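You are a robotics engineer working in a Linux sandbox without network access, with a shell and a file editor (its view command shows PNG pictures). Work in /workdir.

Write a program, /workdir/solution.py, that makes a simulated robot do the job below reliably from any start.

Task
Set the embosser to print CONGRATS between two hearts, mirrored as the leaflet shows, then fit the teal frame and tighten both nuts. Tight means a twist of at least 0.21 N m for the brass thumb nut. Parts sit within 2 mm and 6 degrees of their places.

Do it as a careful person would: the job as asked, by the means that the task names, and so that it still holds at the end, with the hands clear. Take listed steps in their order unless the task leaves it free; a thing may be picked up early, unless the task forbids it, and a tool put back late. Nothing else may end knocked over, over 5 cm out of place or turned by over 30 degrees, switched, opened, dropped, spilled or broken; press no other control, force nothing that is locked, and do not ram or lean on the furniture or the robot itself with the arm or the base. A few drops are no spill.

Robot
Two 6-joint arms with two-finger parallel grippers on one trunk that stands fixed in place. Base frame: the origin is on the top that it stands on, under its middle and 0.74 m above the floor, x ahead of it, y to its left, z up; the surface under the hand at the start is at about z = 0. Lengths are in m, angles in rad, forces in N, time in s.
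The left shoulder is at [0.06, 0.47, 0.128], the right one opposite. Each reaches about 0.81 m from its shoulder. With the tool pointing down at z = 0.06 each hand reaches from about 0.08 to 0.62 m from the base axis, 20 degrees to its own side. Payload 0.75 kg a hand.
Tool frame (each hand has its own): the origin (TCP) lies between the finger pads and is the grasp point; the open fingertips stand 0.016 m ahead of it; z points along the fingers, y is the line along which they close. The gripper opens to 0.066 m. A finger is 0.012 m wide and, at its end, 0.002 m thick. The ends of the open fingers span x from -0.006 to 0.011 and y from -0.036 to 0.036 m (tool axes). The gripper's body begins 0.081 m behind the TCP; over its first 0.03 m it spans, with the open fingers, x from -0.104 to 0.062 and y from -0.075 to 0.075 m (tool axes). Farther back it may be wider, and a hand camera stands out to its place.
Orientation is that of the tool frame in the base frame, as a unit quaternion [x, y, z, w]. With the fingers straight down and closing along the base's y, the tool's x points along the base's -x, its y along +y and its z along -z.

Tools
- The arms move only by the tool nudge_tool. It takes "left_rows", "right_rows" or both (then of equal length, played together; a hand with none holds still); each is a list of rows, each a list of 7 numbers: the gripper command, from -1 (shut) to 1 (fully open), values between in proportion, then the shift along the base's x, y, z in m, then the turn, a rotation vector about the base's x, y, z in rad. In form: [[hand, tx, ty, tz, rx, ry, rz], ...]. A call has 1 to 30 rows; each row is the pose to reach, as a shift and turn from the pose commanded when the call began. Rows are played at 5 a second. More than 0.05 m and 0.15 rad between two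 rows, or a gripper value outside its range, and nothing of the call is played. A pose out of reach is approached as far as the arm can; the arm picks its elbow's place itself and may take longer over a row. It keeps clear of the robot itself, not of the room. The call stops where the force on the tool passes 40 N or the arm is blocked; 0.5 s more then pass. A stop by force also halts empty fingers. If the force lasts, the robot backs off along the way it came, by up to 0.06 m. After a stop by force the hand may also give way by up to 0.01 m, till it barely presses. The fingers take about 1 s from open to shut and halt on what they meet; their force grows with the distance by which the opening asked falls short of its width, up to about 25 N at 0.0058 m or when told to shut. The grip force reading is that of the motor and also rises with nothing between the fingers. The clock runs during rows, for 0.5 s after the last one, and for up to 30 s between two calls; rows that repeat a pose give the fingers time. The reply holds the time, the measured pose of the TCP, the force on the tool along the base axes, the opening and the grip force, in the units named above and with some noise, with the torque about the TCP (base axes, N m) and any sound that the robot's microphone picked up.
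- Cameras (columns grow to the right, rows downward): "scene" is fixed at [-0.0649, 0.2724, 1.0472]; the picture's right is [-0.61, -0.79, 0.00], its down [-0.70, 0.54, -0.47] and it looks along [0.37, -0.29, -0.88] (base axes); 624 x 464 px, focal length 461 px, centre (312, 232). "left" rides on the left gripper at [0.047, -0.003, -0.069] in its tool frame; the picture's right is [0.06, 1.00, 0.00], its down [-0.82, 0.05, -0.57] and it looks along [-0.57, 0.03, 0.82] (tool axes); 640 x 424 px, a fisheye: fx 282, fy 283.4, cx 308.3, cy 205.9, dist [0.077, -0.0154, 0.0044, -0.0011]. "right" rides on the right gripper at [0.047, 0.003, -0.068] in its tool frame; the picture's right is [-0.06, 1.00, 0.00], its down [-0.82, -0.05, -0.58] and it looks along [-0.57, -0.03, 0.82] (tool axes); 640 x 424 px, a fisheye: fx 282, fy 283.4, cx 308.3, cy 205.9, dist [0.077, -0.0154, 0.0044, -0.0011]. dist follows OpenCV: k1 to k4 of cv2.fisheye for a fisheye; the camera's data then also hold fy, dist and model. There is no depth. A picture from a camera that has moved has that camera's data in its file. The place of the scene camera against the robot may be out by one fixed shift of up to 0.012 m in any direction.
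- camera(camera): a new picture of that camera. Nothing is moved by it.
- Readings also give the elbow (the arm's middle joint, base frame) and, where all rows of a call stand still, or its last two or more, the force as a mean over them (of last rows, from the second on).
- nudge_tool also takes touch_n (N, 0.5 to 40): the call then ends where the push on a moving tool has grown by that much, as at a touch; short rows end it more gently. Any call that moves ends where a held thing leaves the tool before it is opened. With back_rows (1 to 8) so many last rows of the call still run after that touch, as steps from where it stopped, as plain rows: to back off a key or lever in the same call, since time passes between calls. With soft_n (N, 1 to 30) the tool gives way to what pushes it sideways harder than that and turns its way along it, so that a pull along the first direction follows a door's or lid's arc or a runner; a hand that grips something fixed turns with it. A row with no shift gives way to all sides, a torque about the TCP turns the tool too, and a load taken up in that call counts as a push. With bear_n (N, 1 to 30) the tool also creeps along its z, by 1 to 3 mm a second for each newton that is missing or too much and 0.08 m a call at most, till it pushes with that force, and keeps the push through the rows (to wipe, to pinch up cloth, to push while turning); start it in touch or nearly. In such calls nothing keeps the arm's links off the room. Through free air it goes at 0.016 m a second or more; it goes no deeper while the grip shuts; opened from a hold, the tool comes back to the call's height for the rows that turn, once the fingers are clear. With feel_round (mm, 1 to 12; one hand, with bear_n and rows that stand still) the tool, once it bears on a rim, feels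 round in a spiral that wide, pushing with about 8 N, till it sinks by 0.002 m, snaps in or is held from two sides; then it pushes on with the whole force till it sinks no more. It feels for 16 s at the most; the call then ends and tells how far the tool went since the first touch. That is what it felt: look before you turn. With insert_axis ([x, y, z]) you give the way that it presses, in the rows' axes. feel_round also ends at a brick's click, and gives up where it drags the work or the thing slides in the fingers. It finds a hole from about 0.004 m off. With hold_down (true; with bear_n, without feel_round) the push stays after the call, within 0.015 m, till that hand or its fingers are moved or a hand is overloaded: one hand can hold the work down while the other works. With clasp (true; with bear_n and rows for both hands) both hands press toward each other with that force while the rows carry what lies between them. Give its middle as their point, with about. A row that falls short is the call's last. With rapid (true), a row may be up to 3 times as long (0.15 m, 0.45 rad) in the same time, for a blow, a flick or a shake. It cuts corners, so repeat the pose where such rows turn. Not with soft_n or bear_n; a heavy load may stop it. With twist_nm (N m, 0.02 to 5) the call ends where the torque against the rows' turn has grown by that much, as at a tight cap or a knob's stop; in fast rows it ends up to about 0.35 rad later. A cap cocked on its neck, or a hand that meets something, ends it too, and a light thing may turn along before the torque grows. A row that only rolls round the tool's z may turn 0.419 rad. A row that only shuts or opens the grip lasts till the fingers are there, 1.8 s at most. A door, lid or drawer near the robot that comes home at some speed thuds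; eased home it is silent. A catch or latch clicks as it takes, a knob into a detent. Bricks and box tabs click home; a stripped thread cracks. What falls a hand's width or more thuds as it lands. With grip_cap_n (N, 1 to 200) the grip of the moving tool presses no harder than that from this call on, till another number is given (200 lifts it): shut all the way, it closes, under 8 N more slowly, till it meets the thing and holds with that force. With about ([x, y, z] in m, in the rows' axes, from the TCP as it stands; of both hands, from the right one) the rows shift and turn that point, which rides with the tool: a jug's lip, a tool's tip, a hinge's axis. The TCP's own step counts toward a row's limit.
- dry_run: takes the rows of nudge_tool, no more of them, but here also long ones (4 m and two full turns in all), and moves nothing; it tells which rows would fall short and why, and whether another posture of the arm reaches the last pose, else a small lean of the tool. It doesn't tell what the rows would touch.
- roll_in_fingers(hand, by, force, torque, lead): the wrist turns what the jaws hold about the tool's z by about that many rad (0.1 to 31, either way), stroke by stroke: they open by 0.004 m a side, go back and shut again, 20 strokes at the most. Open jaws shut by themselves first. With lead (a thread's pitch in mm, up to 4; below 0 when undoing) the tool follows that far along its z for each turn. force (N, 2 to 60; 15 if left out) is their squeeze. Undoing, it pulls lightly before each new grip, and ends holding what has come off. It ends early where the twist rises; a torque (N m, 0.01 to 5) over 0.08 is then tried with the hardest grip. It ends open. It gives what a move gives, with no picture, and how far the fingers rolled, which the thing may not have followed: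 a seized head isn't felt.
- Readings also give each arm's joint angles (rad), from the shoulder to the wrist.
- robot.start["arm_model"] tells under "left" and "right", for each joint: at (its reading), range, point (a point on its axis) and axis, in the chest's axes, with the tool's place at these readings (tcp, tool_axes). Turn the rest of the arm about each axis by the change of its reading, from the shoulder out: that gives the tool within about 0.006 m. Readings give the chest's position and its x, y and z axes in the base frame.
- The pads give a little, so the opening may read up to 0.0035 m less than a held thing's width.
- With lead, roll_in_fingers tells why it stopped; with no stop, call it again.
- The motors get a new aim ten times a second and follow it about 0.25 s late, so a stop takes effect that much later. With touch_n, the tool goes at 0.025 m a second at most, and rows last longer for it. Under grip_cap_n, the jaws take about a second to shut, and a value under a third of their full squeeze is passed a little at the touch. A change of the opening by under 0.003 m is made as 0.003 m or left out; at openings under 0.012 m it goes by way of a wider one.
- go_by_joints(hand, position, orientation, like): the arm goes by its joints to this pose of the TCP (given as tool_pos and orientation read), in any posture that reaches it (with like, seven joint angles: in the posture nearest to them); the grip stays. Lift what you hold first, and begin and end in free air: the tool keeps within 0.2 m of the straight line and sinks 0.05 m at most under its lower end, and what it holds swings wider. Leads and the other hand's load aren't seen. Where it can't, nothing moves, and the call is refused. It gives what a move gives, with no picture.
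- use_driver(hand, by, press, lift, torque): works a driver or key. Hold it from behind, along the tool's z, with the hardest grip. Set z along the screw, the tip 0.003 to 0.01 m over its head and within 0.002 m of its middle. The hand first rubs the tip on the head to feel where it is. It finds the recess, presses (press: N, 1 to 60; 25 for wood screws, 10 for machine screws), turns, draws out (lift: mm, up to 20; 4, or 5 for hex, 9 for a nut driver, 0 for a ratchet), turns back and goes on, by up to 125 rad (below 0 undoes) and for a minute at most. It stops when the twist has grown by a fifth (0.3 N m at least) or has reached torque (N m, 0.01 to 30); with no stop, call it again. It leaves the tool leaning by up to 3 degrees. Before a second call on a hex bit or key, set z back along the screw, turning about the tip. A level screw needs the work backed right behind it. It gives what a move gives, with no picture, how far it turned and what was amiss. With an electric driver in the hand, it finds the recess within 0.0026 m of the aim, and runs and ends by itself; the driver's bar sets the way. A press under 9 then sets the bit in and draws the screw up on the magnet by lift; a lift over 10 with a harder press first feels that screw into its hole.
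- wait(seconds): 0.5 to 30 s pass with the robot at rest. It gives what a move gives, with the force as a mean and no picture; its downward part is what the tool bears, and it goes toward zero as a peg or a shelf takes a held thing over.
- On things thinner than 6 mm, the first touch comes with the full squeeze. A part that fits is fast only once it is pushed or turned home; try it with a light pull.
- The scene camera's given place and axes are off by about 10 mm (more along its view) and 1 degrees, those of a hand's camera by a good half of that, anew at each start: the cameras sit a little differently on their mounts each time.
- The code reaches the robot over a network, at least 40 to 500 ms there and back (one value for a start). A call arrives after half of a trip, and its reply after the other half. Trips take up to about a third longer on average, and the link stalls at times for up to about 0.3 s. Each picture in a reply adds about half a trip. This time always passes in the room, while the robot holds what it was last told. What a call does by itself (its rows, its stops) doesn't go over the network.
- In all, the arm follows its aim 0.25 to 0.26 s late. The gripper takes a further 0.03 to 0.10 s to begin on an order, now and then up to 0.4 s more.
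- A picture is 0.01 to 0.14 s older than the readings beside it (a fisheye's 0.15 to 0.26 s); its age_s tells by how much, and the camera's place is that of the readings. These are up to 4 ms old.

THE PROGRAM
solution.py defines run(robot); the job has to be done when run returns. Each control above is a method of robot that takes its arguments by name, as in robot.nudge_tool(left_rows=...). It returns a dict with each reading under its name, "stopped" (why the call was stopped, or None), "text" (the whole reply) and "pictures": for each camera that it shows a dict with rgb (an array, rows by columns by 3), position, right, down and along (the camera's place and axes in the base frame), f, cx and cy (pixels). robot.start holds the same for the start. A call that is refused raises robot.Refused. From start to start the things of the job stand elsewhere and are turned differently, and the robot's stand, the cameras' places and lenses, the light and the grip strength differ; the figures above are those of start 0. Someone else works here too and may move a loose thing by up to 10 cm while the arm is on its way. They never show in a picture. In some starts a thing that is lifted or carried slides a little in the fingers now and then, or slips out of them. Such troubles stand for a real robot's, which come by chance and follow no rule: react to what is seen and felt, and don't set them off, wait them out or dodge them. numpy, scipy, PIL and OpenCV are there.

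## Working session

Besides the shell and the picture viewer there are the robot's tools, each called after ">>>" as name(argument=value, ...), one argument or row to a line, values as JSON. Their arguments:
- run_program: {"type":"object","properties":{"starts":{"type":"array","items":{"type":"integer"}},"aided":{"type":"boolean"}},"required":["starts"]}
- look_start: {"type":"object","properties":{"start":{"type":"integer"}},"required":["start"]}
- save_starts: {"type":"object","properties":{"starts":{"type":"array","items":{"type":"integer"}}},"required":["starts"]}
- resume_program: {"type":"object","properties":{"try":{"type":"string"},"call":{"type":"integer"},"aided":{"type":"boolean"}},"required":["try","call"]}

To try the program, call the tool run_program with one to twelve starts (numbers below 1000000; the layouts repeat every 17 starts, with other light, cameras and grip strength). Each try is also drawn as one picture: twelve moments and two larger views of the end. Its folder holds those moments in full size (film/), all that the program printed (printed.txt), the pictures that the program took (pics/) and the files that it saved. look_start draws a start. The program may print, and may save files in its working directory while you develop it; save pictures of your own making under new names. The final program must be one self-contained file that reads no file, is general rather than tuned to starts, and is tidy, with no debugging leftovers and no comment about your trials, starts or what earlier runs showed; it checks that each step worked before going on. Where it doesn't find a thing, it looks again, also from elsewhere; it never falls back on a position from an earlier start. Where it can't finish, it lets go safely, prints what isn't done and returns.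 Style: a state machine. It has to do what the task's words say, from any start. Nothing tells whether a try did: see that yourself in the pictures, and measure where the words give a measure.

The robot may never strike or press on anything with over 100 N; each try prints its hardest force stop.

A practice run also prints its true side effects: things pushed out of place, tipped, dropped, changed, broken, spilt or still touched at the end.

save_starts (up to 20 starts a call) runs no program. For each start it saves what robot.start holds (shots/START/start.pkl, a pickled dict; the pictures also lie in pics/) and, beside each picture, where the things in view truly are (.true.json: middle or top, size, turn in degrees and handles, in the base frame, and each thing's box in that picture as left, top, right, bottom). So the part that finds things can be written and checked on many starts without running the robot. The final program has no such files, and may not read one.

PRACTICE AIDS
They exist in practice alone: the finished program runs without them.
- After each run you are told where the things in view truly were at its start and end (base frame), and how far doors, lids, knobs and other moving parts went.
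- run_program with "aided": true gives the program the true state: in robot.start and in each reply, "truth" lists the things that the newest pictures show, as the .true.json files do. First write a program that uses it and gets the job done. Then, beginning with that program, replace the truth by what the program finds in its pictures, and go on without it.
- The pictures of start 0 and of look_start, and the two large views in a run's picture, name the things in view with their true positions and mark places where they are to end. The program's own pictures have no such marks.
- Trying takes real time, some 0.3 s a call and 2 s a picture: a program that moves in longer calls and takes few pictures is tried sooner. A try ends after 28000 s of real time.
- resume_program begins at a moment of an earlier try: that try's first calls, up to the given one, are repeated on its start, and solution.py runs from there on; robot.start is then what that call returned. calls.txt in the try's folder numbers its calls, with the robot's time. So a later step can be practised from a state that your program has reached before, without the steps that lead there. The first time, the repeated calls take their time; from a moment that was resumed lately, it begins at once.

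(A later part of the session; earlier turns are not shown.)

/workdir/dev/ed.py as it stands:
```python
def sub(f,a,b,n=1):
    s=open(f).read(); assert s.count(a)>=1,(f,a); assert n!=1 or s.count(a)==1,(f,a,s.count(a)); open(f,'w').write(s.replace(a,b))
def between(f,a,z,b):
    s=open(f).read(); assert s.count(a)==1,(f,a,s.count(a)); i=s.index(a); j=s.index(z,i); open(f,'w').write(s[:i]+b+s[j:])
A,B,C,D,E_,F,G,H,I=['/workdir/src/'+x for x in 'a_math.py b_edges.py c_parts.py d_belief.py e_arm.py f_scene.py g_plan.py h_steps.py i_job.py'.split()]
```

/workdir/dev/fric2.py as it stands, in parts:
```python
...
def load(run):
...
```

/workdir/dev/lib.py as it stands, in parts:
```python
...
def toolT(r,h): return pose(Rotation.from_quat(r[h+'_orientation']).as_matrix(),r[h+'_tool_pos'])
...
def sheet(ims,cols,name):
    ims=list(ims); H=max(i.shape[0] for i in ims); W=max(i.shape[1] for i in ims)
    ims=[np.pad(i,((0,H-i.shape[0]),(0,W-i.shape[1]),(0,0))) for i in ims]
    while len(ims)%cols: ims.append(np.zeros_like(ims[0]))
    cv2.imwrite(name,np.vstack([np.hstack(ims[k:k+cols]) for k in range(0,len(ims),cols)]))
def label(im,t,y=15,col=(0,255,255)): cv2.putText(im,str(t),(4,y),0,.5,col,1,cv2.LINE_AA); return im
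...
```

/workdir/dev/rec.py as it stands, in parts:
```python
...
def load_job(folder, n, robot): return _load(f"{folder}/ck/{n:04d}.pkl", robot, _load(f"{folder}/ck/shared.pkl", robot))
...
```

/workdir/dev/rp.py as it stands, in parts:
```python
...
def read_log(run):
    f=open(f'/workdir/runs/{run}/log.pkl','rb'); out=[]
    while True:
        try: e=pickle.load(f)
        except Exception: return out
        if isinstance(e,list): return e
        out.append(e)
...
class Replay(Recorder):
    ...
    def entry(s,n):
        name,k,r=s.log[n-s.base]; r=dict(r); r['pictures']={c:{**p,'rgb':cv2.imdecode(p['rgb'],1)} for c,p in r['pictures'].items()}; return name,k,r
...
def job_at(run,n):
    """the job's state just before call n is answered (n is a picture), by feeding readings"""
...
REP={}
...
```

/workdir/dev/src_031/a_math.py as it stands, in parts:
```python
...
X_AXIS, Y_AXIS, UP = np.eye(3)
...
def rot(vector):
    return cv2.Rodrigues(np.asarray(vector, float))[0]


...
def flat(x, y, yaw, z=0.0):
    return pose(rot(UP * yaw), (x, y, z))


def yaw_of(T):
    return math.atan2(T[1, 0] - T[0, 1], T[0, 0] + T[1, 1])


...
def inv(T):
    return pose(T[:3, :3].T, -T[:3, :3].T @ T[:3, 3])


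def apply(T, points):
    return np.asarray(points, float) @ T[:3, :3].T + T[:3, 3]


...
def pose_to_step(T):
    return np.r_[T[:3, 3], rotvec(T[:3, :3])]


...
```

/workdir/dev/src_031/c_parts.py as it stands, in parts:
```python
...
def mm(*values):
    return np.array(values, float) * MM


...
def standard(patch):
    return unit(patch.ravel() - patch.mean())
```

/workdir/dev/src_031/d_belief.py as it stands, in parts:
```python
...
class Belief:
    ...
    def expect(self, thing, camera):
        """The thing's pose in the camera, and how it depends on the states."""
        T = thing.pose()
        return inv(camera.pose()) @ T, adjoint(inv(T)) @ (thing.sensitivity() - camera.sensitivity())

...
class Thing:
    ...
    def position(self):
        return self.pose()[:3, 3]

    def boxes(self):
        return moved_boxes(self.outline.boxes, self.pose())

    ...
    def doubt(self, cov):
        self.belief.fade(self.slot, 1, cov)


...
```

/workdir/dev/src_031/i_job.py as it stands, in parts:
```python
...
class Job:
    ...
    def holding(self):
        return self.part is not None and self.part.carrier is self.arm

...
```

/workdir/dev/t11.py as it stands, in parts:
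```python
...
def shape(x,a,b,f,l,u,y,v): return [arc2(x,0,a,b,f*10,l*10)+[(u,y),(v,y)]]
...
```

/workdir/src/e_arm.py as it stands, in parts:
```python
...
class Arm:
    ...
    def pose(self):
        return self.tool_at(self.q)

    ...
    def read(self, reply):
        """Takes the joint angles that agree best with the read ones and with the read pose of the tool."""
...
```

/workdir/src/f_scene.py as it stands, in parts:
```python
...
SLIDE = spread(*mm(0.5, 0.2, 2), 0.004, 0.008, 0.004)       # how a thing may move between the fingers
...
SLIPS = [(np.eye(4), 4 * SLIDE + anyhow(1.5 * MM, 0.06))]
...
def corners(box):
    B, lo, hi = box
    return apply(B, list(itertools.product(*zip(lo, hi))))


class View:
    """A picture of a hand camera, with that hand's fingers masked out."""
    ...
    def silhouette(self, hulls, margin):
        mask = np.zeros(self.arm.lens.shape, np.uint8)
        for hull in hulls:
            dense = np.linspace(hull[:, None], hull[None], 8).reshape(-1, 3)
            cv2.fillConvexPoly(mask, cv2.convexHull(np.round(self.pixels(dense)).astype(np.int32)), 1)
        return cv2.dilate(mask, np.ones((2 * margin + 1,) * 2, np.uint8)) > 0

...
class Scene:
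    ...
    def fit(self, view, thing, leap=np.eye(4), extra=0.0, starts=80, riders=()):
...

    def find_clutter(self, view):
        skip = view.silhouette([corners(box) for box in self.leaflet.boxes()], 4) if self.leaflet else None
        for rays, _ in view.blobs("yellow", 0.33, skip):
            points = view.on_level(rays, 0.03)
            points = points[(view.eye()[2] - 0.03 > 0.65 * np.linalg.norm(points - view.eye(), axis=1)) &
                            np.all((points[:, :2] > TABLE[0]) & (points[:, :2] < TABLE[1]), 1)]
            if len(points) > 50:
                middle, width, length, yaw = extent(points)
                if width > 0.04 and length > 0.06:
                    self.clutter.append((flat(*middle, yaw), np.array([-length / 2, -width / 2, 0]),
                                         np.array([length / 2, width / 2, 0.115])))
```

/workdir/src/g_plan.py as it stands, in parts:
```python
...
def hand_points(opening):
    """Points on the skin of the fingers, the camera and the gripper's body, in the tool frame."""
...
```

View /workdir/runs/031_start15/film.png

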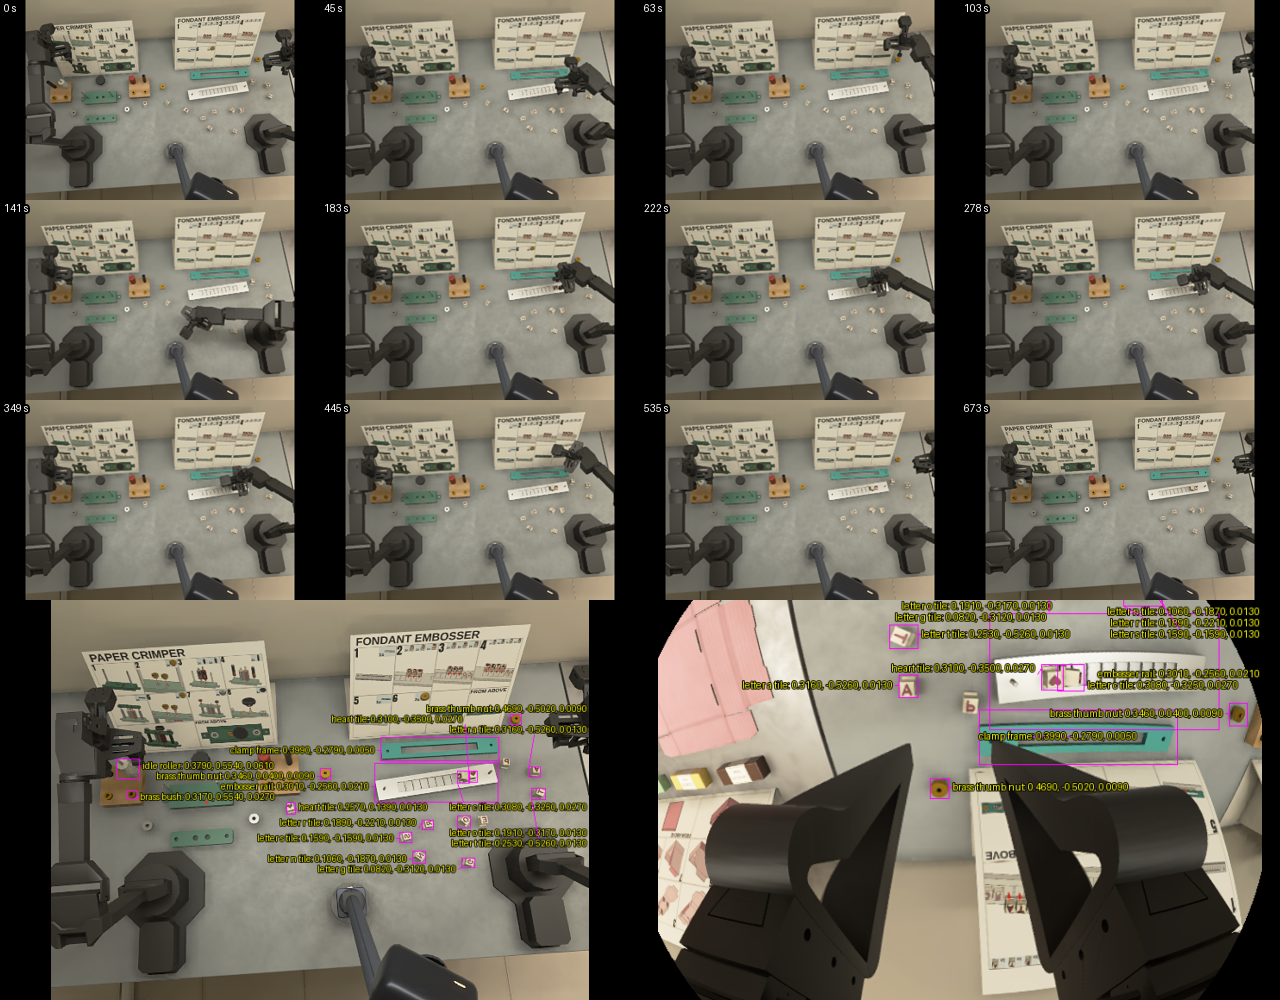

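```bash
cd /workdir; python3 - <<'EOF'
import sys; sys.path.insert(0,'/workdir/dev')
from rp import *
L=read_log('031_start15')
nm,k,r=L[177]; print(r['text'][:900])
T0=toolT(L[176][2],'left'); 
for i,row in enumerate(k['left_rows']):
    T=pose(rot(row[4:])@T0[:3,:3],T0[:3,3]+row[1:4]); 
    if i>=9: P=apply(T,hand_points(.066)); print(i+1,T[:3,3],T[:3,2],'lowest',P[P[:,2].argmin()])
T=toolT(r,'left'); print(T)
for t in L[179][2]['truth']: print(t['name'],t['centre'],t.get('size'),t.get('yaw'))
job=load_job('runs/031_start15',175,Replay('031_start15'))
for B,lo,hi in job.scene.clutter: print(B[:3,3],yaw_of(B),hi)
EOF
python3 dev/rp.py 031_start15 1 None 2 -179 -187
```

```text
clock: 497.7
left_tool_pos: [0.3146, 0.3059, 0.1408]
left_orientation: [-0.185, 0.924, -0.323, 0.087]
left_wrist_force: [-4.7, 1.5, -1.6]
left_torque: [-0.1, 0.02, 0.16]
left_opening: 0.0659
left_gripper_force: 0.1
left_joint angles: [0.253, -0.41, 0.0, 2.433, 0.744, 0.78, 0.194]
left_elbow: [-0.0031, 0.4861, 0.4271]
right_tool_pos: [0.2971, -0.467, 0.2717]
right_orientation: [-0.004, 0.999, 0.031, -0.004]
right_wrist_force: [0.8, -0.3, 0.8]
right_torque: [0.01, 0.1, -0.02]
right_opening: 0.0318
right_gripper_force: 0.1
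right_joint angles: [-0.04, -0.386, 0.0, 1.813, 0.063, 1.726, -0.037]
right_elbow: [0.0019, -0.4681, 0.4279]
left joints allow a turn about the tool's z of: [3.142, -2.793]
chest position: [0.0001, 0.0001, 0.128]
chest axes: [[1.0, -0.0001, 0.0], [0.0001, 1.0, 0.0], [0.0, 0.0, 1.0]]
stops so far: 1, the hardest at 43 N
stopped in row 15 (left hand): the force on the tool 
10 [0.3 0.3 0.2] [ 0.2 -0.5 -0.8] lowest [0.3 0.3 0.1]
11 [0.3 0.3 0.2] [ 0.2 -0.5 -0.8] lowest [0.3 0.3 0.1]
12 [0.3 0.3 0.1] [ 0.2 -0.6 -0.8] lowest [0.3 0.3 0.1]
13 [0.3 0.3 0.1] [ 0.3 -0.6 -0.8] lowest [0.3 0.3 0.1]
14 [0.3 0.3 0.1] [ 0.3 -0.6 -0.7] lowest [0.3 0.3 0.1]
15 [0.3 0.3 0.1] [ 0.3 -0.6 -0.7] lowest [0.3 0.3 0.1]
16 [0.3 0.3 0.1] [ 0.4 -0.6 -0.7] lowest [0.3 0.3 0.1]
17 [0.3 0.3 0.1] [ 0.4 -0.6 -0.7] lowest [0.3 0.3 0.1]
18 [0.3 0.3 0.1] [ 0.4 -0.5 -0.7] lowest [0.3 0.3 0. ]
19 [0.3 0.3 0.1] [ 0.4 -0.5 -0.7] lowest [0.3 0.3 0. ]
20 [0.3 0.3 0.1] [ 0.4 -0.5 -0.7] lowest [0.3 0.3 0. ]
21 [0.3 0.3 0.1] [ 0.4 -0.5 -0.7] lowest [0.3 0.3 0. ]
[[-0.9 -0.3  0.3  0.3]
 [-0.4  0.7 -0.6  0.3]
 [-0.  -0.6 -0.8  0.1]
 [ 0.   0.   0.   1. ]]
embosser rail [0.301, -0.256, 0.021] [0.324, 0.056, 0.042] -85.0
heart tile [0.257, 0.139, 0.013] [0.018, 0.027, 0.026] -81.0
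letter c tile [0.308, -0.325, 0.027] [0.018, 0.027, 0.026] -89.0
letter o tile [0.191, -0.317, 0.013] [0.018, 0.027, 0.026] 135.0
letter n tile [0.106, -0.187, 0.013] [0.018, 0.027, 0.026] -40.0
letter g tile [0.082, -0.312, 0.013] [0.018, 0.027, 0.026] 160.0
letter r tile [0.189, -0.221, 0.013] [0.018, 0.027, 0.026] 7.0
letter a tile [0.316, -0.526, 0.013] [0.018, 0.027, 0.026] 85.0
letter t tile [0.253, -0.526, 0.013] [0.018, 0.027, 0.026] -31.0
letter s tile [0.159, -0.159, 0.013] [0.018, 0.027, 0.026] 10.0
heart tile [0.31, -0.35, 0.027] [0.018, 0.027, 0.026] -85.0
clamp frame [0.399, -0.279, 0.005] [0.32, 0.044, 0.01] -90.0
brass thumb nut [0.346, 0.04, 0.009] [0.028, 0.028, 0.018] 71.0
brass thumb nut [0.469, -0.502, 0.009] [0.028, 0.028, 0.018] -147.0
drive roller [0.379, 0.196, 0.068] [0.03, 0.03, 0.124] -90.0
brass bush [0.317, 0.196, 0.027] [0.021, 0.021, 0.016] -90.0
[0.3 0.1 0. ] 3.1291992339829457 [0.  0.  0.1]
[0.3 0.2 0. ] 1.5841536796388926 [0.1 0.  0.1]
[0.3 0.2 0. ] 1.884727292669429 [0.1 0.  0.1]
[0.4 0.2 0. ] 1.3544600282805987 [0.1 0.  0.1]
[0.4 0.2 0. ] 0.4240422573315439 [0.1 0.1 0.1]
[0.3 0.2 0. ] 1.5910966737587837 [0.1 0.  0.1]
```

View /workdir/dev/a.png

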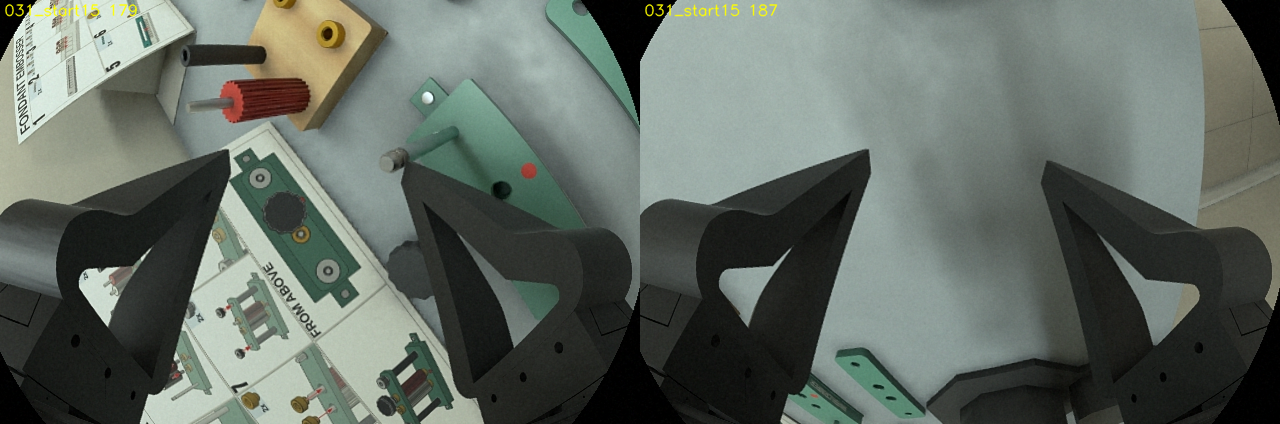

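```bash
cd /workdir; ls shots | tr '\n' ' '; ls shots/0 shots/0/pics; python3 - <<'EOF'
import sys; sys.path.insert(0,'/workdir/dev')
from rp import *
np.set_printoptions(precision=3)
ims=[]
for s in range(17):
    f=glob.glob(f'shots/{s}/pics/*scene.png')[0]
    ims.append(label(cv2.imread(f)[20:400,40:624].copy(),s))
    seen={}
    for g in glob.glob(f'shots/{s}/pics/*.true.json'):
        d=json.load(open(g)); d=d if isinstance(d,list) else d.get('things',d)
        for t in d: seen[(t['name'],round(t['centre'][1],2))]=t
    own=[t for t in seen.values() if 'leaflet' in t['name'] and 'crimper' not in t['name']]
    rail=[t for t in seen.values() if 'rail' in t['name']][0]
    y0=own[0]['centre'][1] if own else rail['centre'][1]
    parts=[t['centre'][1]-y0 for t in seen.values() if 'tile' in t['name'] or 'thumb nut' in t['name']]
    print(s,'own' if own else 'rail',y0,'parts %.2f %.2f'%(min(parts),max(parts)),[(t['name'][:12],t['centre'][0],round(t['centre'][1]-y0,2)) for t in seen.values() if not any(w in t['name'] for w in ('tile','thumb nut','rail','clamp frame'))])
sheet(ims[:12],4,'dev/a.png')
EOF
```

```text
0 1 10 11 12 13 14 15 16 2 3 4 5 6 7 8 9 shots/0:
pics
start.pkl

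shots/0/pics:
000_left.json
000_left.png
000_left.true.json
000_right.json
000_right.png
000_right.true.json
000_scene.json
000_scene.png
000_scene.true.json
0 rail -0.127 parts -0.26 0.35 [('paper crimpe', 0.539, 0.6), ('hand wheel', 0.403, 0.6)]
1 rail -0.098 parts -0.38 0.24 [('spacer sleev', 0.379, 0.33)]
2 rail -0.161 parts -0.31 0.25 [('spacer sleev', 0.479, 0.34), ('brass bush', 0.417, 0.34)]
3 rail -0.125 parts -0.30 0.27 [('brass bush', 0.417, 0.36), ('spacer sleev', 0.479, 0.36)]
4 rail -0.111 parts -0.40 0.28 [('paper crimpe', 0.539, 0.59), ('hand wheel', 0.403, 0.59)]
5 rail -0.213 parts -0.34 0.33 [('idle roller', 0.429, 0.82), ('hand wheel', 0.453, 0.64)]
6 rail -0.162 parts -0.33 0.29 [('brass bush', 0.417, 0.4), ('spacer sleev', 0.479, 0.4)]
7 rail -0.181 parts -0.30 0.28 [('hand wheel', 0.453, 0.61), ('idle roller', 0.429, 0.78)]
8 rail -0.14 parts -0.30 0.24 [('paper crimpe', 0.539, 0.61), ('hand wheel', 0.403, 0.61)]
9 rail -0.17 parts -0.30 0.24 [('paper crimpe', 0.539, 0.59), ('hand wheel', 0.403, 0.59)]
10 rail -0.174 parts -0.33 0.31 [('idle roller', 0.429, 0.78), ('hand wheel', 0.453, 0.6)]
11 rail -0.082 parts -0.33 0.25 [('brass bush', 0.417, 0.32), ('spacer sleev', 0.479, 0.32)]
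12 rail -0.134 parts -0.34 0.24 []
13 rail -0.154 parts -0.35 0.27 [('spacer sleev', 0.379, 0.39)]
14 rail -0.153 parts -0.25 0.29 [('spacer sleev', 0.379, 0.39), ('brass bush', 0.317, 0.39)]
15 rail -0.255 parts -0.27 0.39 [('idle roller', 0.379, 0.81), ('paper crimpe', 0.539, 0.63)]
16 rail -0.158 parts -0.29 0.31 [('brass bush', 0.417, 0.39)]
```

View /workdir/dev/a.png

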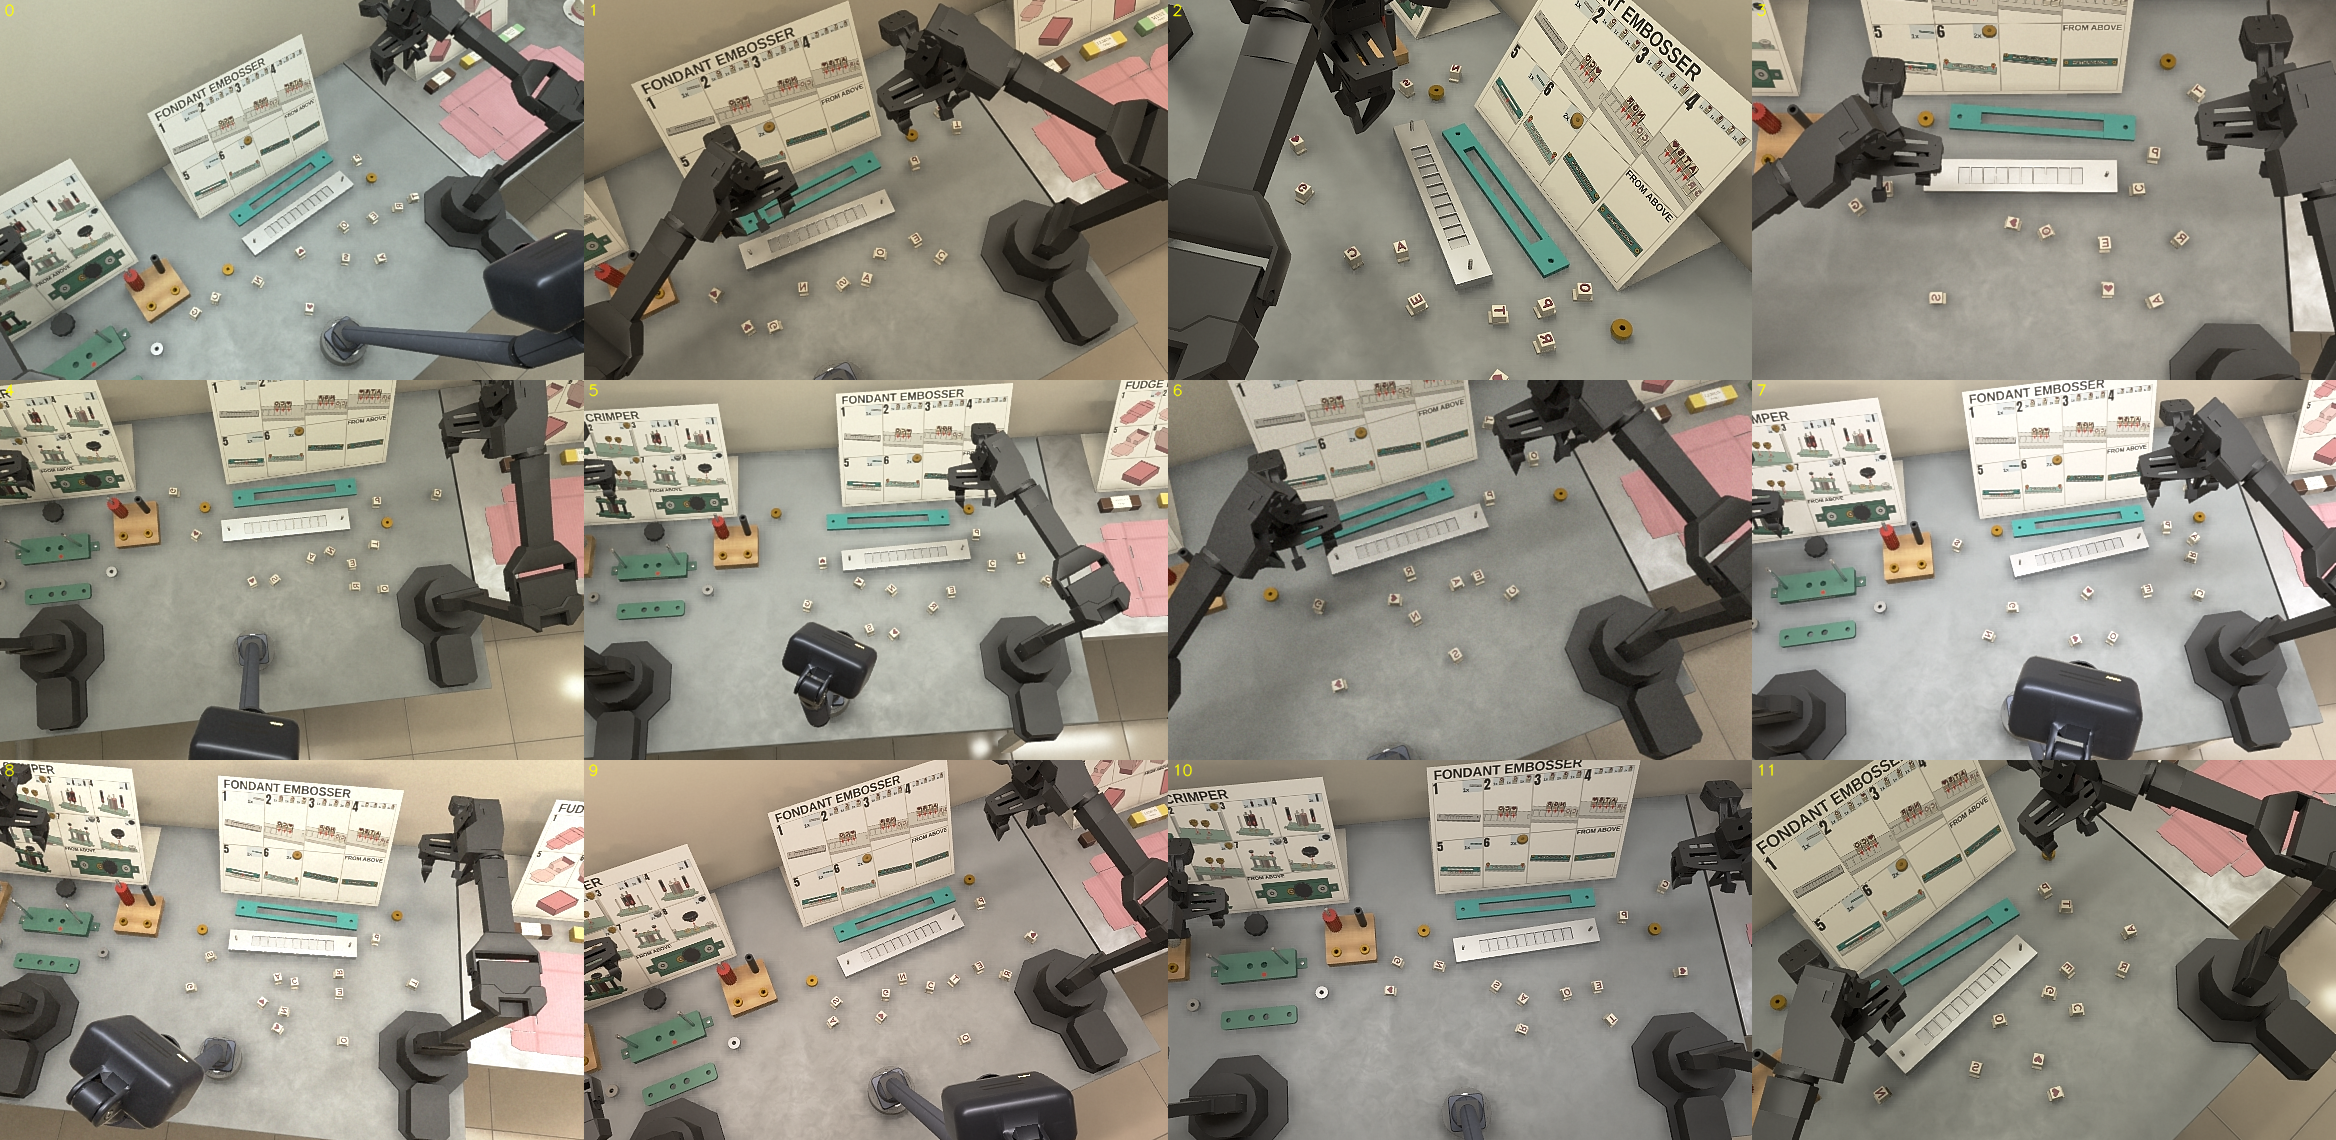

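```bash
cd /workdir; python3 - <<'EOF'
exec(open('dev/ed.py').read())
sub(F,'''    def find_clutter(self, view):
''','''    def find_clutter(self, view):
        """A wooden stand belongs to another kit: tall things stand on it, and beyond it."""
''')
sub(F,'''                    self.clutter.append((flat(*middle, yaw), np.array([-length / 2, -width / 2, 0]),
                                         np.array([length / 2, width / 2, 0.115])))''','''                    away = math.copysign(math.pi / 2, middle[1] - self.rail.position()[1])
                    half = np.array([length, width, 0]) / 2
                    self.clutter += [(flat(*middle, yaw), -half, half + 0.115 * UP),
                                     (flat(*middle, away), mm(15, -65, 0), mm(400, 65, 135))]''')
EOF
grep -v '^   ' runs/031_start16/trace.txt | awk '{k=$4" "$5" "$6; if (k!=p) {if(p) print n0, t0, p, s; s=""; n0=$1; t0=$2}; p=k; s=s substr($3,1,3) " "} END {print n0,t0,p,s}' | cut -c1-260; cat dev/strokes.py; python3 dev/strokes.py 031_start16 031_start37 031_start40
```

```text
0 t=0 right   fin sur 
32 t=94 left   cho 
32 t=94 tile 1 (heart) sea cho sea cho sea cho sea cho sea cho sea cho sea cho sea cho sea cho sea cho sea cho sea cho sea cho sea cho sea cho sea cho sea cho sea cho sea cho sea cho sea cho sea cho sea cho sea cho sea cho app gra cho car sea rel ver cho 
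110 t=385 tile 2 (C) app gra cho car sea rel ver cho 
128 t=431 tile 3 (O) app gra cho car sea rel ver cho 
147 t=472 tile 4 (N) app gra cho rel cho app gra cho car sea rel cho app gra cho car sea rel ver cho 
322 t=847 tile 5 (G) app gra cho rel cho app gra cho car sea rel ver cho 
355 t=946 tile 6 (R) app gra cho car sea rel ver cho 
377 t=997 tile 7 (A) app gra cho car sea rel ver cho 
400 t=1052 tile 8 (T) app gra cho car sea rel ver cho 
430 t=1114 tile 9 (S) app cho sea cho sea cho app gra cho rel cho app gra cho car sea rel ver cho 
471 t=1219 tile 10 (heart) app gra cho car sea rel ver cho che cho 
494 t=1289 the frame right app gra cho car sea rel ver cho 
522 t=1348 the right nut app gra cho car sea rel ver cho run tig cho 
702 t=1839 the left nut app gra cho car sea rel ver cho run tig cho che fin 
import sys,re,ast,math
for run in sys.argv[1:]:
    out=[];prev=None
    for l in open(f'/workdir/runs/{run}/trace.txt'):
        if re.match(r'\d+ t=\d+ (run_down|tighten)',l): out.append('\n  '+' '.join(l.split()[:1]+l.split()[2:])+':')
        if 'STOP' in l and out: out.append('STOP')
        m=re.match(r'\s+stroke (\d+) (\S+) (\S+) (\w+) \[(.*?)\] h (\S+) yaw (\S+) (\S+) (\[.*?\]) (\S+)',l)
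        if m:
            at=[float(x) for x in m[5].split()]; p=ast.literal_eval(m[9]); y=float(m[10]); yaw=float(m[7])
            d=f"<{math.dist(p,prev[0])*1e3:.0f}mm,{y-prev[1]:.0f}°>" if prev and (math.dist(p,prev[0])>.0021 or abs(y-prev[1])>1) else ''
            out.append(f"{'' if not prev else (prev[2]-yaw+20)%360-20:.0f}{'*' if m[4]=='True' else ''}{d}" if prev else '.'); prev=(p,y,yaw)
    print(run,*out)
031_start16 
  540 run_down the right nut right: . 174 171 166 172 160 172 170 170 172 160 126 125 62* 
  609 tighten the right nut right: 13 1 2 0 1 1 1 1 1 1 1 1 1 0 1 0 1* 
  723 run_down the left nut left: 90 171 161 172 160<2mm,1°> 171 159 125 126 126 120<3mm,1°> 122 120 121 122 26* 
  819 tighten the left nut right: 3 1 1 0<5mm,1°> 1 1 1 1 0 2 0 0 1 0 1 0*
031_start37 
  368 run_down the right nut right: . 171 171 171 172 171 170 172 172 169 172 125 126 41* 
  436 tighten the right nut right: 9 2 1 0 0 1 1 1 1 0 1 1 0* 
  532 run_down the left nut left: 294 167 172 161<2mm,0°> 172 161<3mm,1°> 171 171 154<4mm,1°> 168 126 128 126<2mm,1°> 120<2mm,0°> 7* 
  625 tighten the left nut left: 6 2 1 2 1 1 0 2 1 1 1 1 0 1 0 1*
031_start40 
  306 run_down the right nut right: . 166 172 170 170 173 171 168 171 171 170 126 125 44* 
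  375 tighten the right nut right: 15 4 2 1* 0 1* 1 1* 
  440 run_down the left nut left: 47 169 169 171 161 126 126 125 125 126 126<2mm,1°> 127 126 125 125<2mm,1°> 80* 
  522 tighten the left nut right: 6 1 2 1 1 1 1 1*
```

```bash
cd /workdir; awk '/^32 /{p=1} /^97 /{p=0} p' runs/031_start16/trace.txt | grep pic | cut -c1-120 | sed 's/rail.*parts//' | tr '\n' ';' | cut -c1-1500; echo; awk '/^147 /{p=1} /^322 /{p=0} p' runs/031_start16/trace.txt | cut -c1-170 | sed 's/ parts .*held/ held/; s/got \[.*\] at/at/' | grep -v choose | head -70
```

```text
   pic 35 right  ♥EAC♥TOPRnSGN;   pic 37 right  parts ♥EAC♥TOPRnSGN;   pic 39 right  parts ♥EAC♥TOP[R]nSGN;   pic 42 left  parts ♥EAC♥TOPRnSG[N];   pic 45 right  parts ♥EAC♥TOPRnSGN;   pic 47 right  ♥EAC♥[T]OPRnSGN;   pic 49 right  ♥EAC♥TOPRnSGN;   pic 52 left  parts ♥EAC♥TOPRnSGN;   pic 55 right  ♥EAC♥TOP[R]nSGN;   pic 57 right  ♥EAC♥TOPRnSGN;   pic 60 right  parts ♥EAC♥TOPRnSGN;   pic 63 right  ♥EAC♥TOPRnSGN;   pic 65 right frame:25/35! parts ♥EAC♥TO[P][R]nSGN;   pic 68 left  ♥EAC♥TOPRnSG[N];   pic 71 right  parts ♥EAC♥TOPRnSGN;   pic 74 left  parts ♥EAC♥TOPRnSGN;   pic 77 right  parts ♥EAC♥TOPRnSGN;   pic 80 right  parts ♥EAC♥TOP[R]nSGN;   pic 83 left  parts ♥EAC♥TOPRnSGN[♥];   pic 86 right  parts ♥EAC♥TOPRnSGN♥;   pic 89 left frame:30/35 parts ♥EAC♥TOPRn[S][G]N♥[n];   pic 93 right  [♥][E]AC[♥]TOPRnSGN♥n;   pic 98 right  [E]AC♥TOPRnSGN♥n held [-0.9 -0.1 -0.1  0.4  5.4 -3.9];   pic 100 right  [E]AC♥TOPRnSGN♥n held [-0.8 -0.1 -0.3 -0.4  6.  -6.9];   pic 110 right  [E]AC♥TOPRnSGN♥n;   pic 113 right  EA[C][♥]TOPRnSGN♥n;   pic 118 right  EA♥TOPRnSGN♥n held [-1.  -0.1  0.1 -3.9  1.   0.3];   pic 120 right  EA♥TOPRnSGN♥n held [-0.9 -0.1 -0.2 -2.9  6.4 -1.2];   pic 128 right  EA♥TOPRnSGN♥n;   pic 131 right  parts EA♥T[O]PRnSGN♥n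;   pic 138 right  EA♥TPRnSGN♥n held [ 0.7  0.1  1.3 -0.6 -7.7 -0. ];   pic 140 right  EA♥TPRnSGN♥n held [ 0.7  0.1  1.3  0.1 -8.  -0.1];   pic 147 right  EA♥T[P]RnSGN♥n;   pic 151 left  EA♥TPRnSG[N]♥[n];   pic 157 left  EA[♥]TPRnSG♥[n] held [-0.  -0.4  0.3

   grip left [537.8  98.1  -0. ] direct False cost 13.8 open 0.038 q [0.61, 0.89, 0.84, 0.1, 1.29, -0.53] cpu 1.1
147 t=472 approach tile 4 (N) right
   pic 151 left rail:50/54 frame:14/14! parts EA♥TPRnSG[N]♥[n]
151 t=488 grasp tile 4 (N) left
   opening 0.0166
155 t=499 relay tile 4 (N) left
   pic 157 left rail:78/111 frame:121/148 N:73/87 held [-0.  -0.4  0.3  5.4  2.7  0.8]
   grip right [320.2   9.5   0. ] direct True cost 0.1 open 0.038 q [1.07, 0.8, 1.0, 0.07, 1.31, 0.65] cpu 0.4
161 t=515 approach tile 4 (N) left
   pic 165 right rail:50/55 frame:8/14! parts EA♥TPRnSG[N]♥[n]
165 t=532 grasp tile 4 (N) right
   opening 0.0181
169 t=542 carry tile 4 (N) right
   pic 171 right rail:84/86 frame:54/66 ♥:50/63 C:42/49 N:57/75 held [ -1.2  -0.   -1.1   2.2 -20.7  -4.1]
171 t=549 seat tile 4 (N) right
   pic 173 right rail:70/75 frame:46/56 ♥:52/62 C:52/65 O:40/54 N:58/77 held [  2.3  -0.9  -4.3 -23.4 -53.6 -12.6]
   turn 174 [-13.5   1.1  13.1] at [-1.5  0.3 12.  24.8 26.7  3.1]
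   turn 175 [-4.8 -0.3  5.4] at [-0.3  2.  12.1 31.7 21.2 -3.2]
   turn 176 [ 5.4  1.8 -5.6] at [-1.4  1.6 12.1 31.1 25.9  1.3]
   turn 177 [-0.2  3.8  1.4] at [-0.4  0.6 12.1 25.7 21.4  1. ]
   turn 178 [22.4] at [-0.1 -0.3  7.2 17.4 15.4  1.1]
   turn 179 [14.1] at [-0.1 -0.3  7.1 15.4 12.9  1.4]
   turn 180 [-6.9] at [-0.9  0.7 10.1 22.3 18.8  1.3]
   pic 182 right rail:64/70 frame:42/53 ♥:46/59 C:49/66 O:40/46 N:60/78 held [   6.9   -0.7   -6.3   10.8 -142.6   -6.8]
   turn 183 [-15.9   1.5  -1.7] at [ -2.5   1.7  13.5 -26.3  80.4   0.7]
   turn 184 [-4.3  5.7  2.5] at [ -2.1   0.8  13.5 -27.   74.7   4.3]
   turn 185 [-5.6  1.7  6.8] at [ -2.3   2.2  13.5 -20.1  75.4   1.8]
   turn 186 [-1.6  7.1  2.3] at [ -1.8   0.9  13.8 -24.1  70.5  -1.6]
   turn 187 [-4.3  0.7  0.4] at [ -1.5   0.1  14.1 -23.5  63.8   1.6]
   turn 188 [-5.4 -3.   4.2] at [ -1.7   1.2  14.3 -17.2  62.5   3.1]
   turn 189 [27.9] at [ -3.    0.2   9.3 -23.7  57.4   6.2]
   turn 190 [20.] at [ -3.2   0.5   9.3 -23.5  56.3   6.6]
   turn 191 [-0.7] at [ -3.5   1.1   9.5 -21.8  57.7   6.6]
   pic 193 right rail:61/65 frame:45/56 ♥:36/52 C:51/65 O:19/50! N:61/78 held [   7.2   -0.4   -6.6   19.2 -147.    -2.6]
   turn 194 [-12.    2.3   5.2] at [-2.7  1.2 11.   4.1  7.6  2.1]
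   turn 195 [-4.6  8.4  3.2] at [-2.3 -0.5 11.1  0.9  0.9  0.2]
   turn 196 [-9.   1.5  4. ] at [-2.2 -0.3 12.   5.1 -5.8  1. ]
   turn 197 [-8.2  0.7  4.6] at [-2.4  0.2 12.3 11.8 -9.8  7.1]
   turn 198 [-6.8  3.2  9.8] at [-2.5  2.3 12.7 21.2 -9.1  1.2]
   turn 199 [-0.4  9.5  0. ] at [ -2.5   1.1  12.7  20.5 -14.6   4.4]
   turn 200 [-4.2  5.5  5.5] at [ -2.1  -1.3  13.1  14.9 -21.    1.1]
   turn 201 [-11.3  -3.7   6.6] at [ -1.9  -0.9  13.6  21.7 -26.8   0.3]
   turn 202 [-9.6 -3.4  5. ] at [ -2.3   1.7  14.2  38.2 -30.8   2.7]
   turn 203 [-1.6  5.7  2.5] at [ -2.1   0.8  14.2  34.8 -33.4   8. ]
   turn 204 [-3.8  2.1  9.4] at [ -1.9   0.8  14.5  37.  -36.2   2.9]
   turn 205 [28.6] at [ -2.9   0.    9.   34.5 -45.7   6.9]
   turn 206 [19.5] at [ -3.3   0.2   8.6  32.9 -53.    9.6]
   turn 207 [-2.1] at [ -3.3   0.2   9.3  32.8 -53.3   9.2]
   pic 209 right rail:59/64 frame:45/55 ♥:35/53 C:52/65 O:20/53! N:56/78 held [   7.2   -0.4   -6.5   23.5 -145.2    0.9]
   turn 210 [-12.7   3.    8.4] at [-2.5 -0.3 10.5  2.6  2.1  0.9]
   turn 211 [-12.1   2.1   6.1] at [-2.5  1.8 10.8 14.7 -1.1 -1.8]
   turn 212 [-4.9  8.6 -0.8] at [-2.1 -0.1 11.2 10.1 -7.1  0.4]
   turn 213 [-10.2   1.    4.8] at [ -2.   -0.1  11.8  14.3 -12.7   3.4]
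   turn 214 [-9.6  0.3  7.7] at [ -2.2   0.7  11.9  23.9 -19.2   8. ]
   turn 215 [-7.   3.4 10.7] at [ -2.    0.3  12.3  25.4 -23.8   3. ]
   turn 216 [-8.2  0.8  6.5] at [ -1.8   0.7  12.9  34.4 -32.5  -2.1]
   turn 217 [-5.9  0.9  0.3] at [ -1.8   0.8  13.3  36.7 -35.9   1.9]
   turn 218 [-5.6  0.8  4.2] at [ -1.6   1.1  13.8  41.5 -40.    3.8]
   turn 219 [27.2] at [ -2.9   0.1   8.7  37.3 -50.4   9.8]
   turn 220 [18.9] at [ -3.3   0.3   8.6  37.9 -54.9  12.8]
   turn 221 [-1.9] at [ -3.3   0.3   9.2  39.2 -54.3  11.8]
   pic 223 right rail:60/64 frame:45/56 ♥:37/53 C:52/65 O:23/52! N:59/78 held [   7.2   -0.3   -6.6   24.7 -146.     1.3]
   turn 224 [-9.   1.1  5.8] at [-2.8  0.3 10.6  8.4  2.2  1.9]
   turn 225 [-6.5  3.9  4.3] at [-2.7  1.1 10.7 14.   0.6  0.2]
   turn 226 [-3.9  6.   1.1] at [-2.6 -0.2 10.9 11.2 -4.1  0.1]
   turn 227 [-7.8  1.2  3.5] at [-2.1 -0.7 11.6 11.9 -9.7  1.6]
   turn 228 [-7.8 -2.2  5.4] at [ -1.9   0.7  12.8  19.2 -16.    5.5]
   turn 229 [23.5] at [ -2.9   0.5   8.8  13.1 -26.   10.1]
   turn 230 [18.] at [ -3.2   0.6   8.8  15.2 -31.2  15.4]
   turn 231 [-2.6] at [ -3.1   0.6   9.4  15.2 -31.4  15.1]
```

```bash
cd /workdir; python3 dev/rp.py 031_start16 3 "(215,90,425,290)" 3 171 173 182 -171 -173 -182
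```

```text
(no output)
```

View /workdir/dev/a.png

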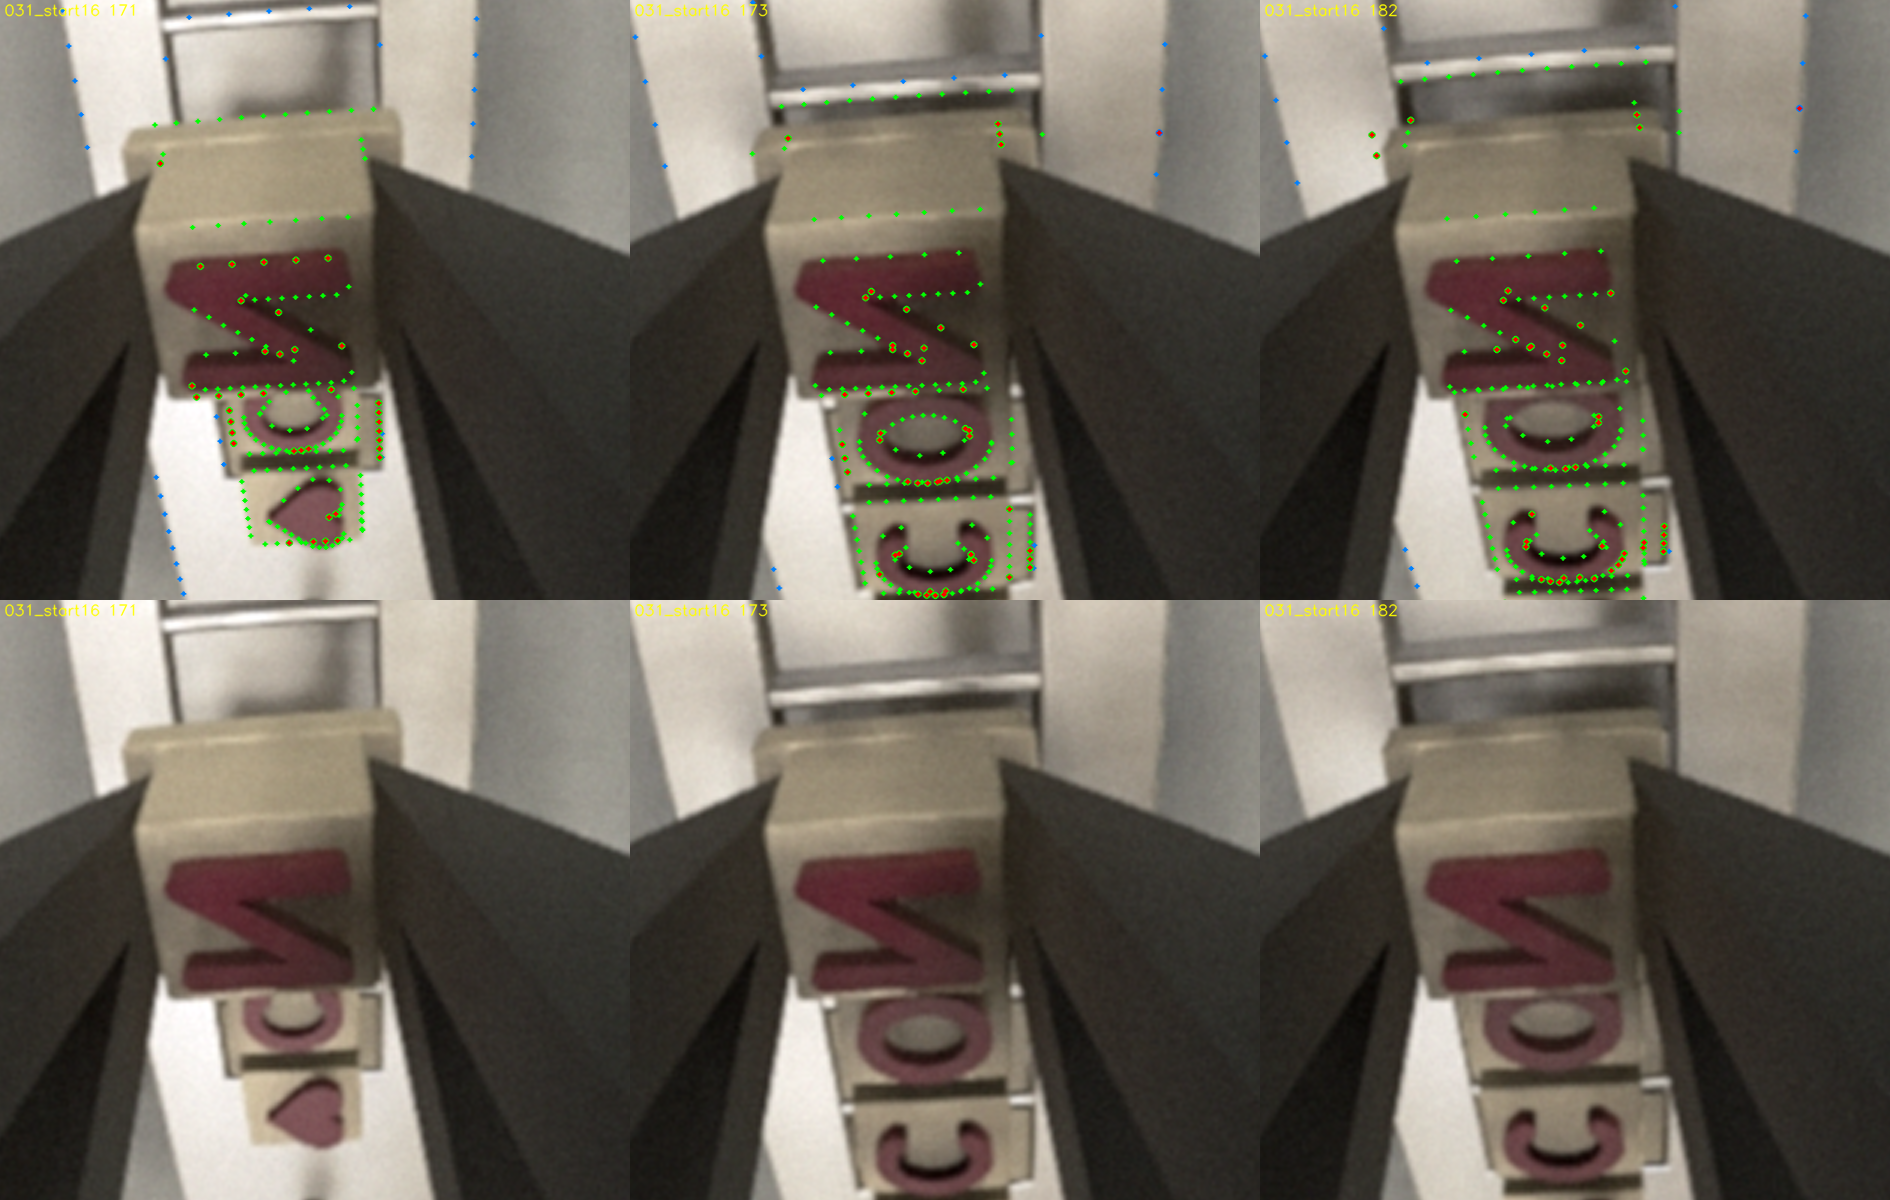

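```bash
cd /workdir; cat > dev/t56.py <<'EOF'
import sys; sys.path.insert(0,'/workdir/dev')
from rp import *
import glob
np.set_printoptions(precision=1,suppress=True)
runs=sorted(glob.glob('runs/031_*/trace.txt'))+sorted(glob.glob('runs/023_*/trace.txt'))
out=[]
for f in runs[int(sys.argv[1])::2]:
    L=open(f).read().split('\n'); run=f.split('/')[1]; prev=None; k=0
    for l in L:
        if 'opening' in l: prev=None; k=0
        m=re.match(r'   pic (\d+) (.*) parts .* held \[(.*)\]',l)
        if not m: continue
        n=int(m[1]); k+=1
        if run=='031_start15' and n>100 or k>4: continue
        try: job,R,arm=job_at(run,n)
        except Exception as e: continue
        if not job.holding() or arm is not job.arm: continue
        sc,part=job.scene,job.part; v=View(arm,R.entry(n)[2]['pictures'][arm.side]['rgb'])
        ch={'frame':'teal','nut':'brass'}.get(part.kind,'red'); im=v.photo.channels[ch]; mv=(np.nan,)*3
        if prev is not None:
            mask=prev[1]; a=prev[0][mask]
            sh=[(standard(a)@standard(cv2.warpAffine(im,np.float32([[1,0,dx],[0,1,dy]]),im.shape[::-1])[mask]),dx,dy) for dy in np.arange(-8,8.1,.5) for dx in (-1,0,1)]
            mv=(standard(a)@standard(im[mask]),*max(sh)[::2])
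        box=(part.pose(),mm(-8,-8.5,23),mm(8,8.5,26)) if ch=='red' else part.boxes()[0] if ch=='brass' else (part.pose(),mm(-160,-25,0),mm(160,25,10))
        mask=v.silhouette([corners(box)],0)&v.photo.clear
        prev=(im,mask)
        part.doubt(SLIDE/40); T=sc.belief.expect(part,arm.camera)[0]
        fits=[sc.fit(v,part),sc.fit(v,part,extra=SLIDE),sc.fit(v,part,*SLIPS[0])]
        out.append((run,n,part.kind,k,mv,[(f.count,len(f.error),pose_to_step(inv(T)@f.T)*1e3) if f else (0,1,np.zeros(6)) for f in fits]))
    REP.clear(); pickle.dump(out,open(f'/tmp/t56_{sys.argv[1]}.pkl','wb'))
EOF
(python3 dev/t56.py 0 > /tmp/a0 2>&1 &) ; timeout 560 python3 dev/t56.py 1 2>&1 | tail -3; sleep 10; tail -3 /tmp/a0; pgrep -f t56 | wc -l
```

```text
0
```

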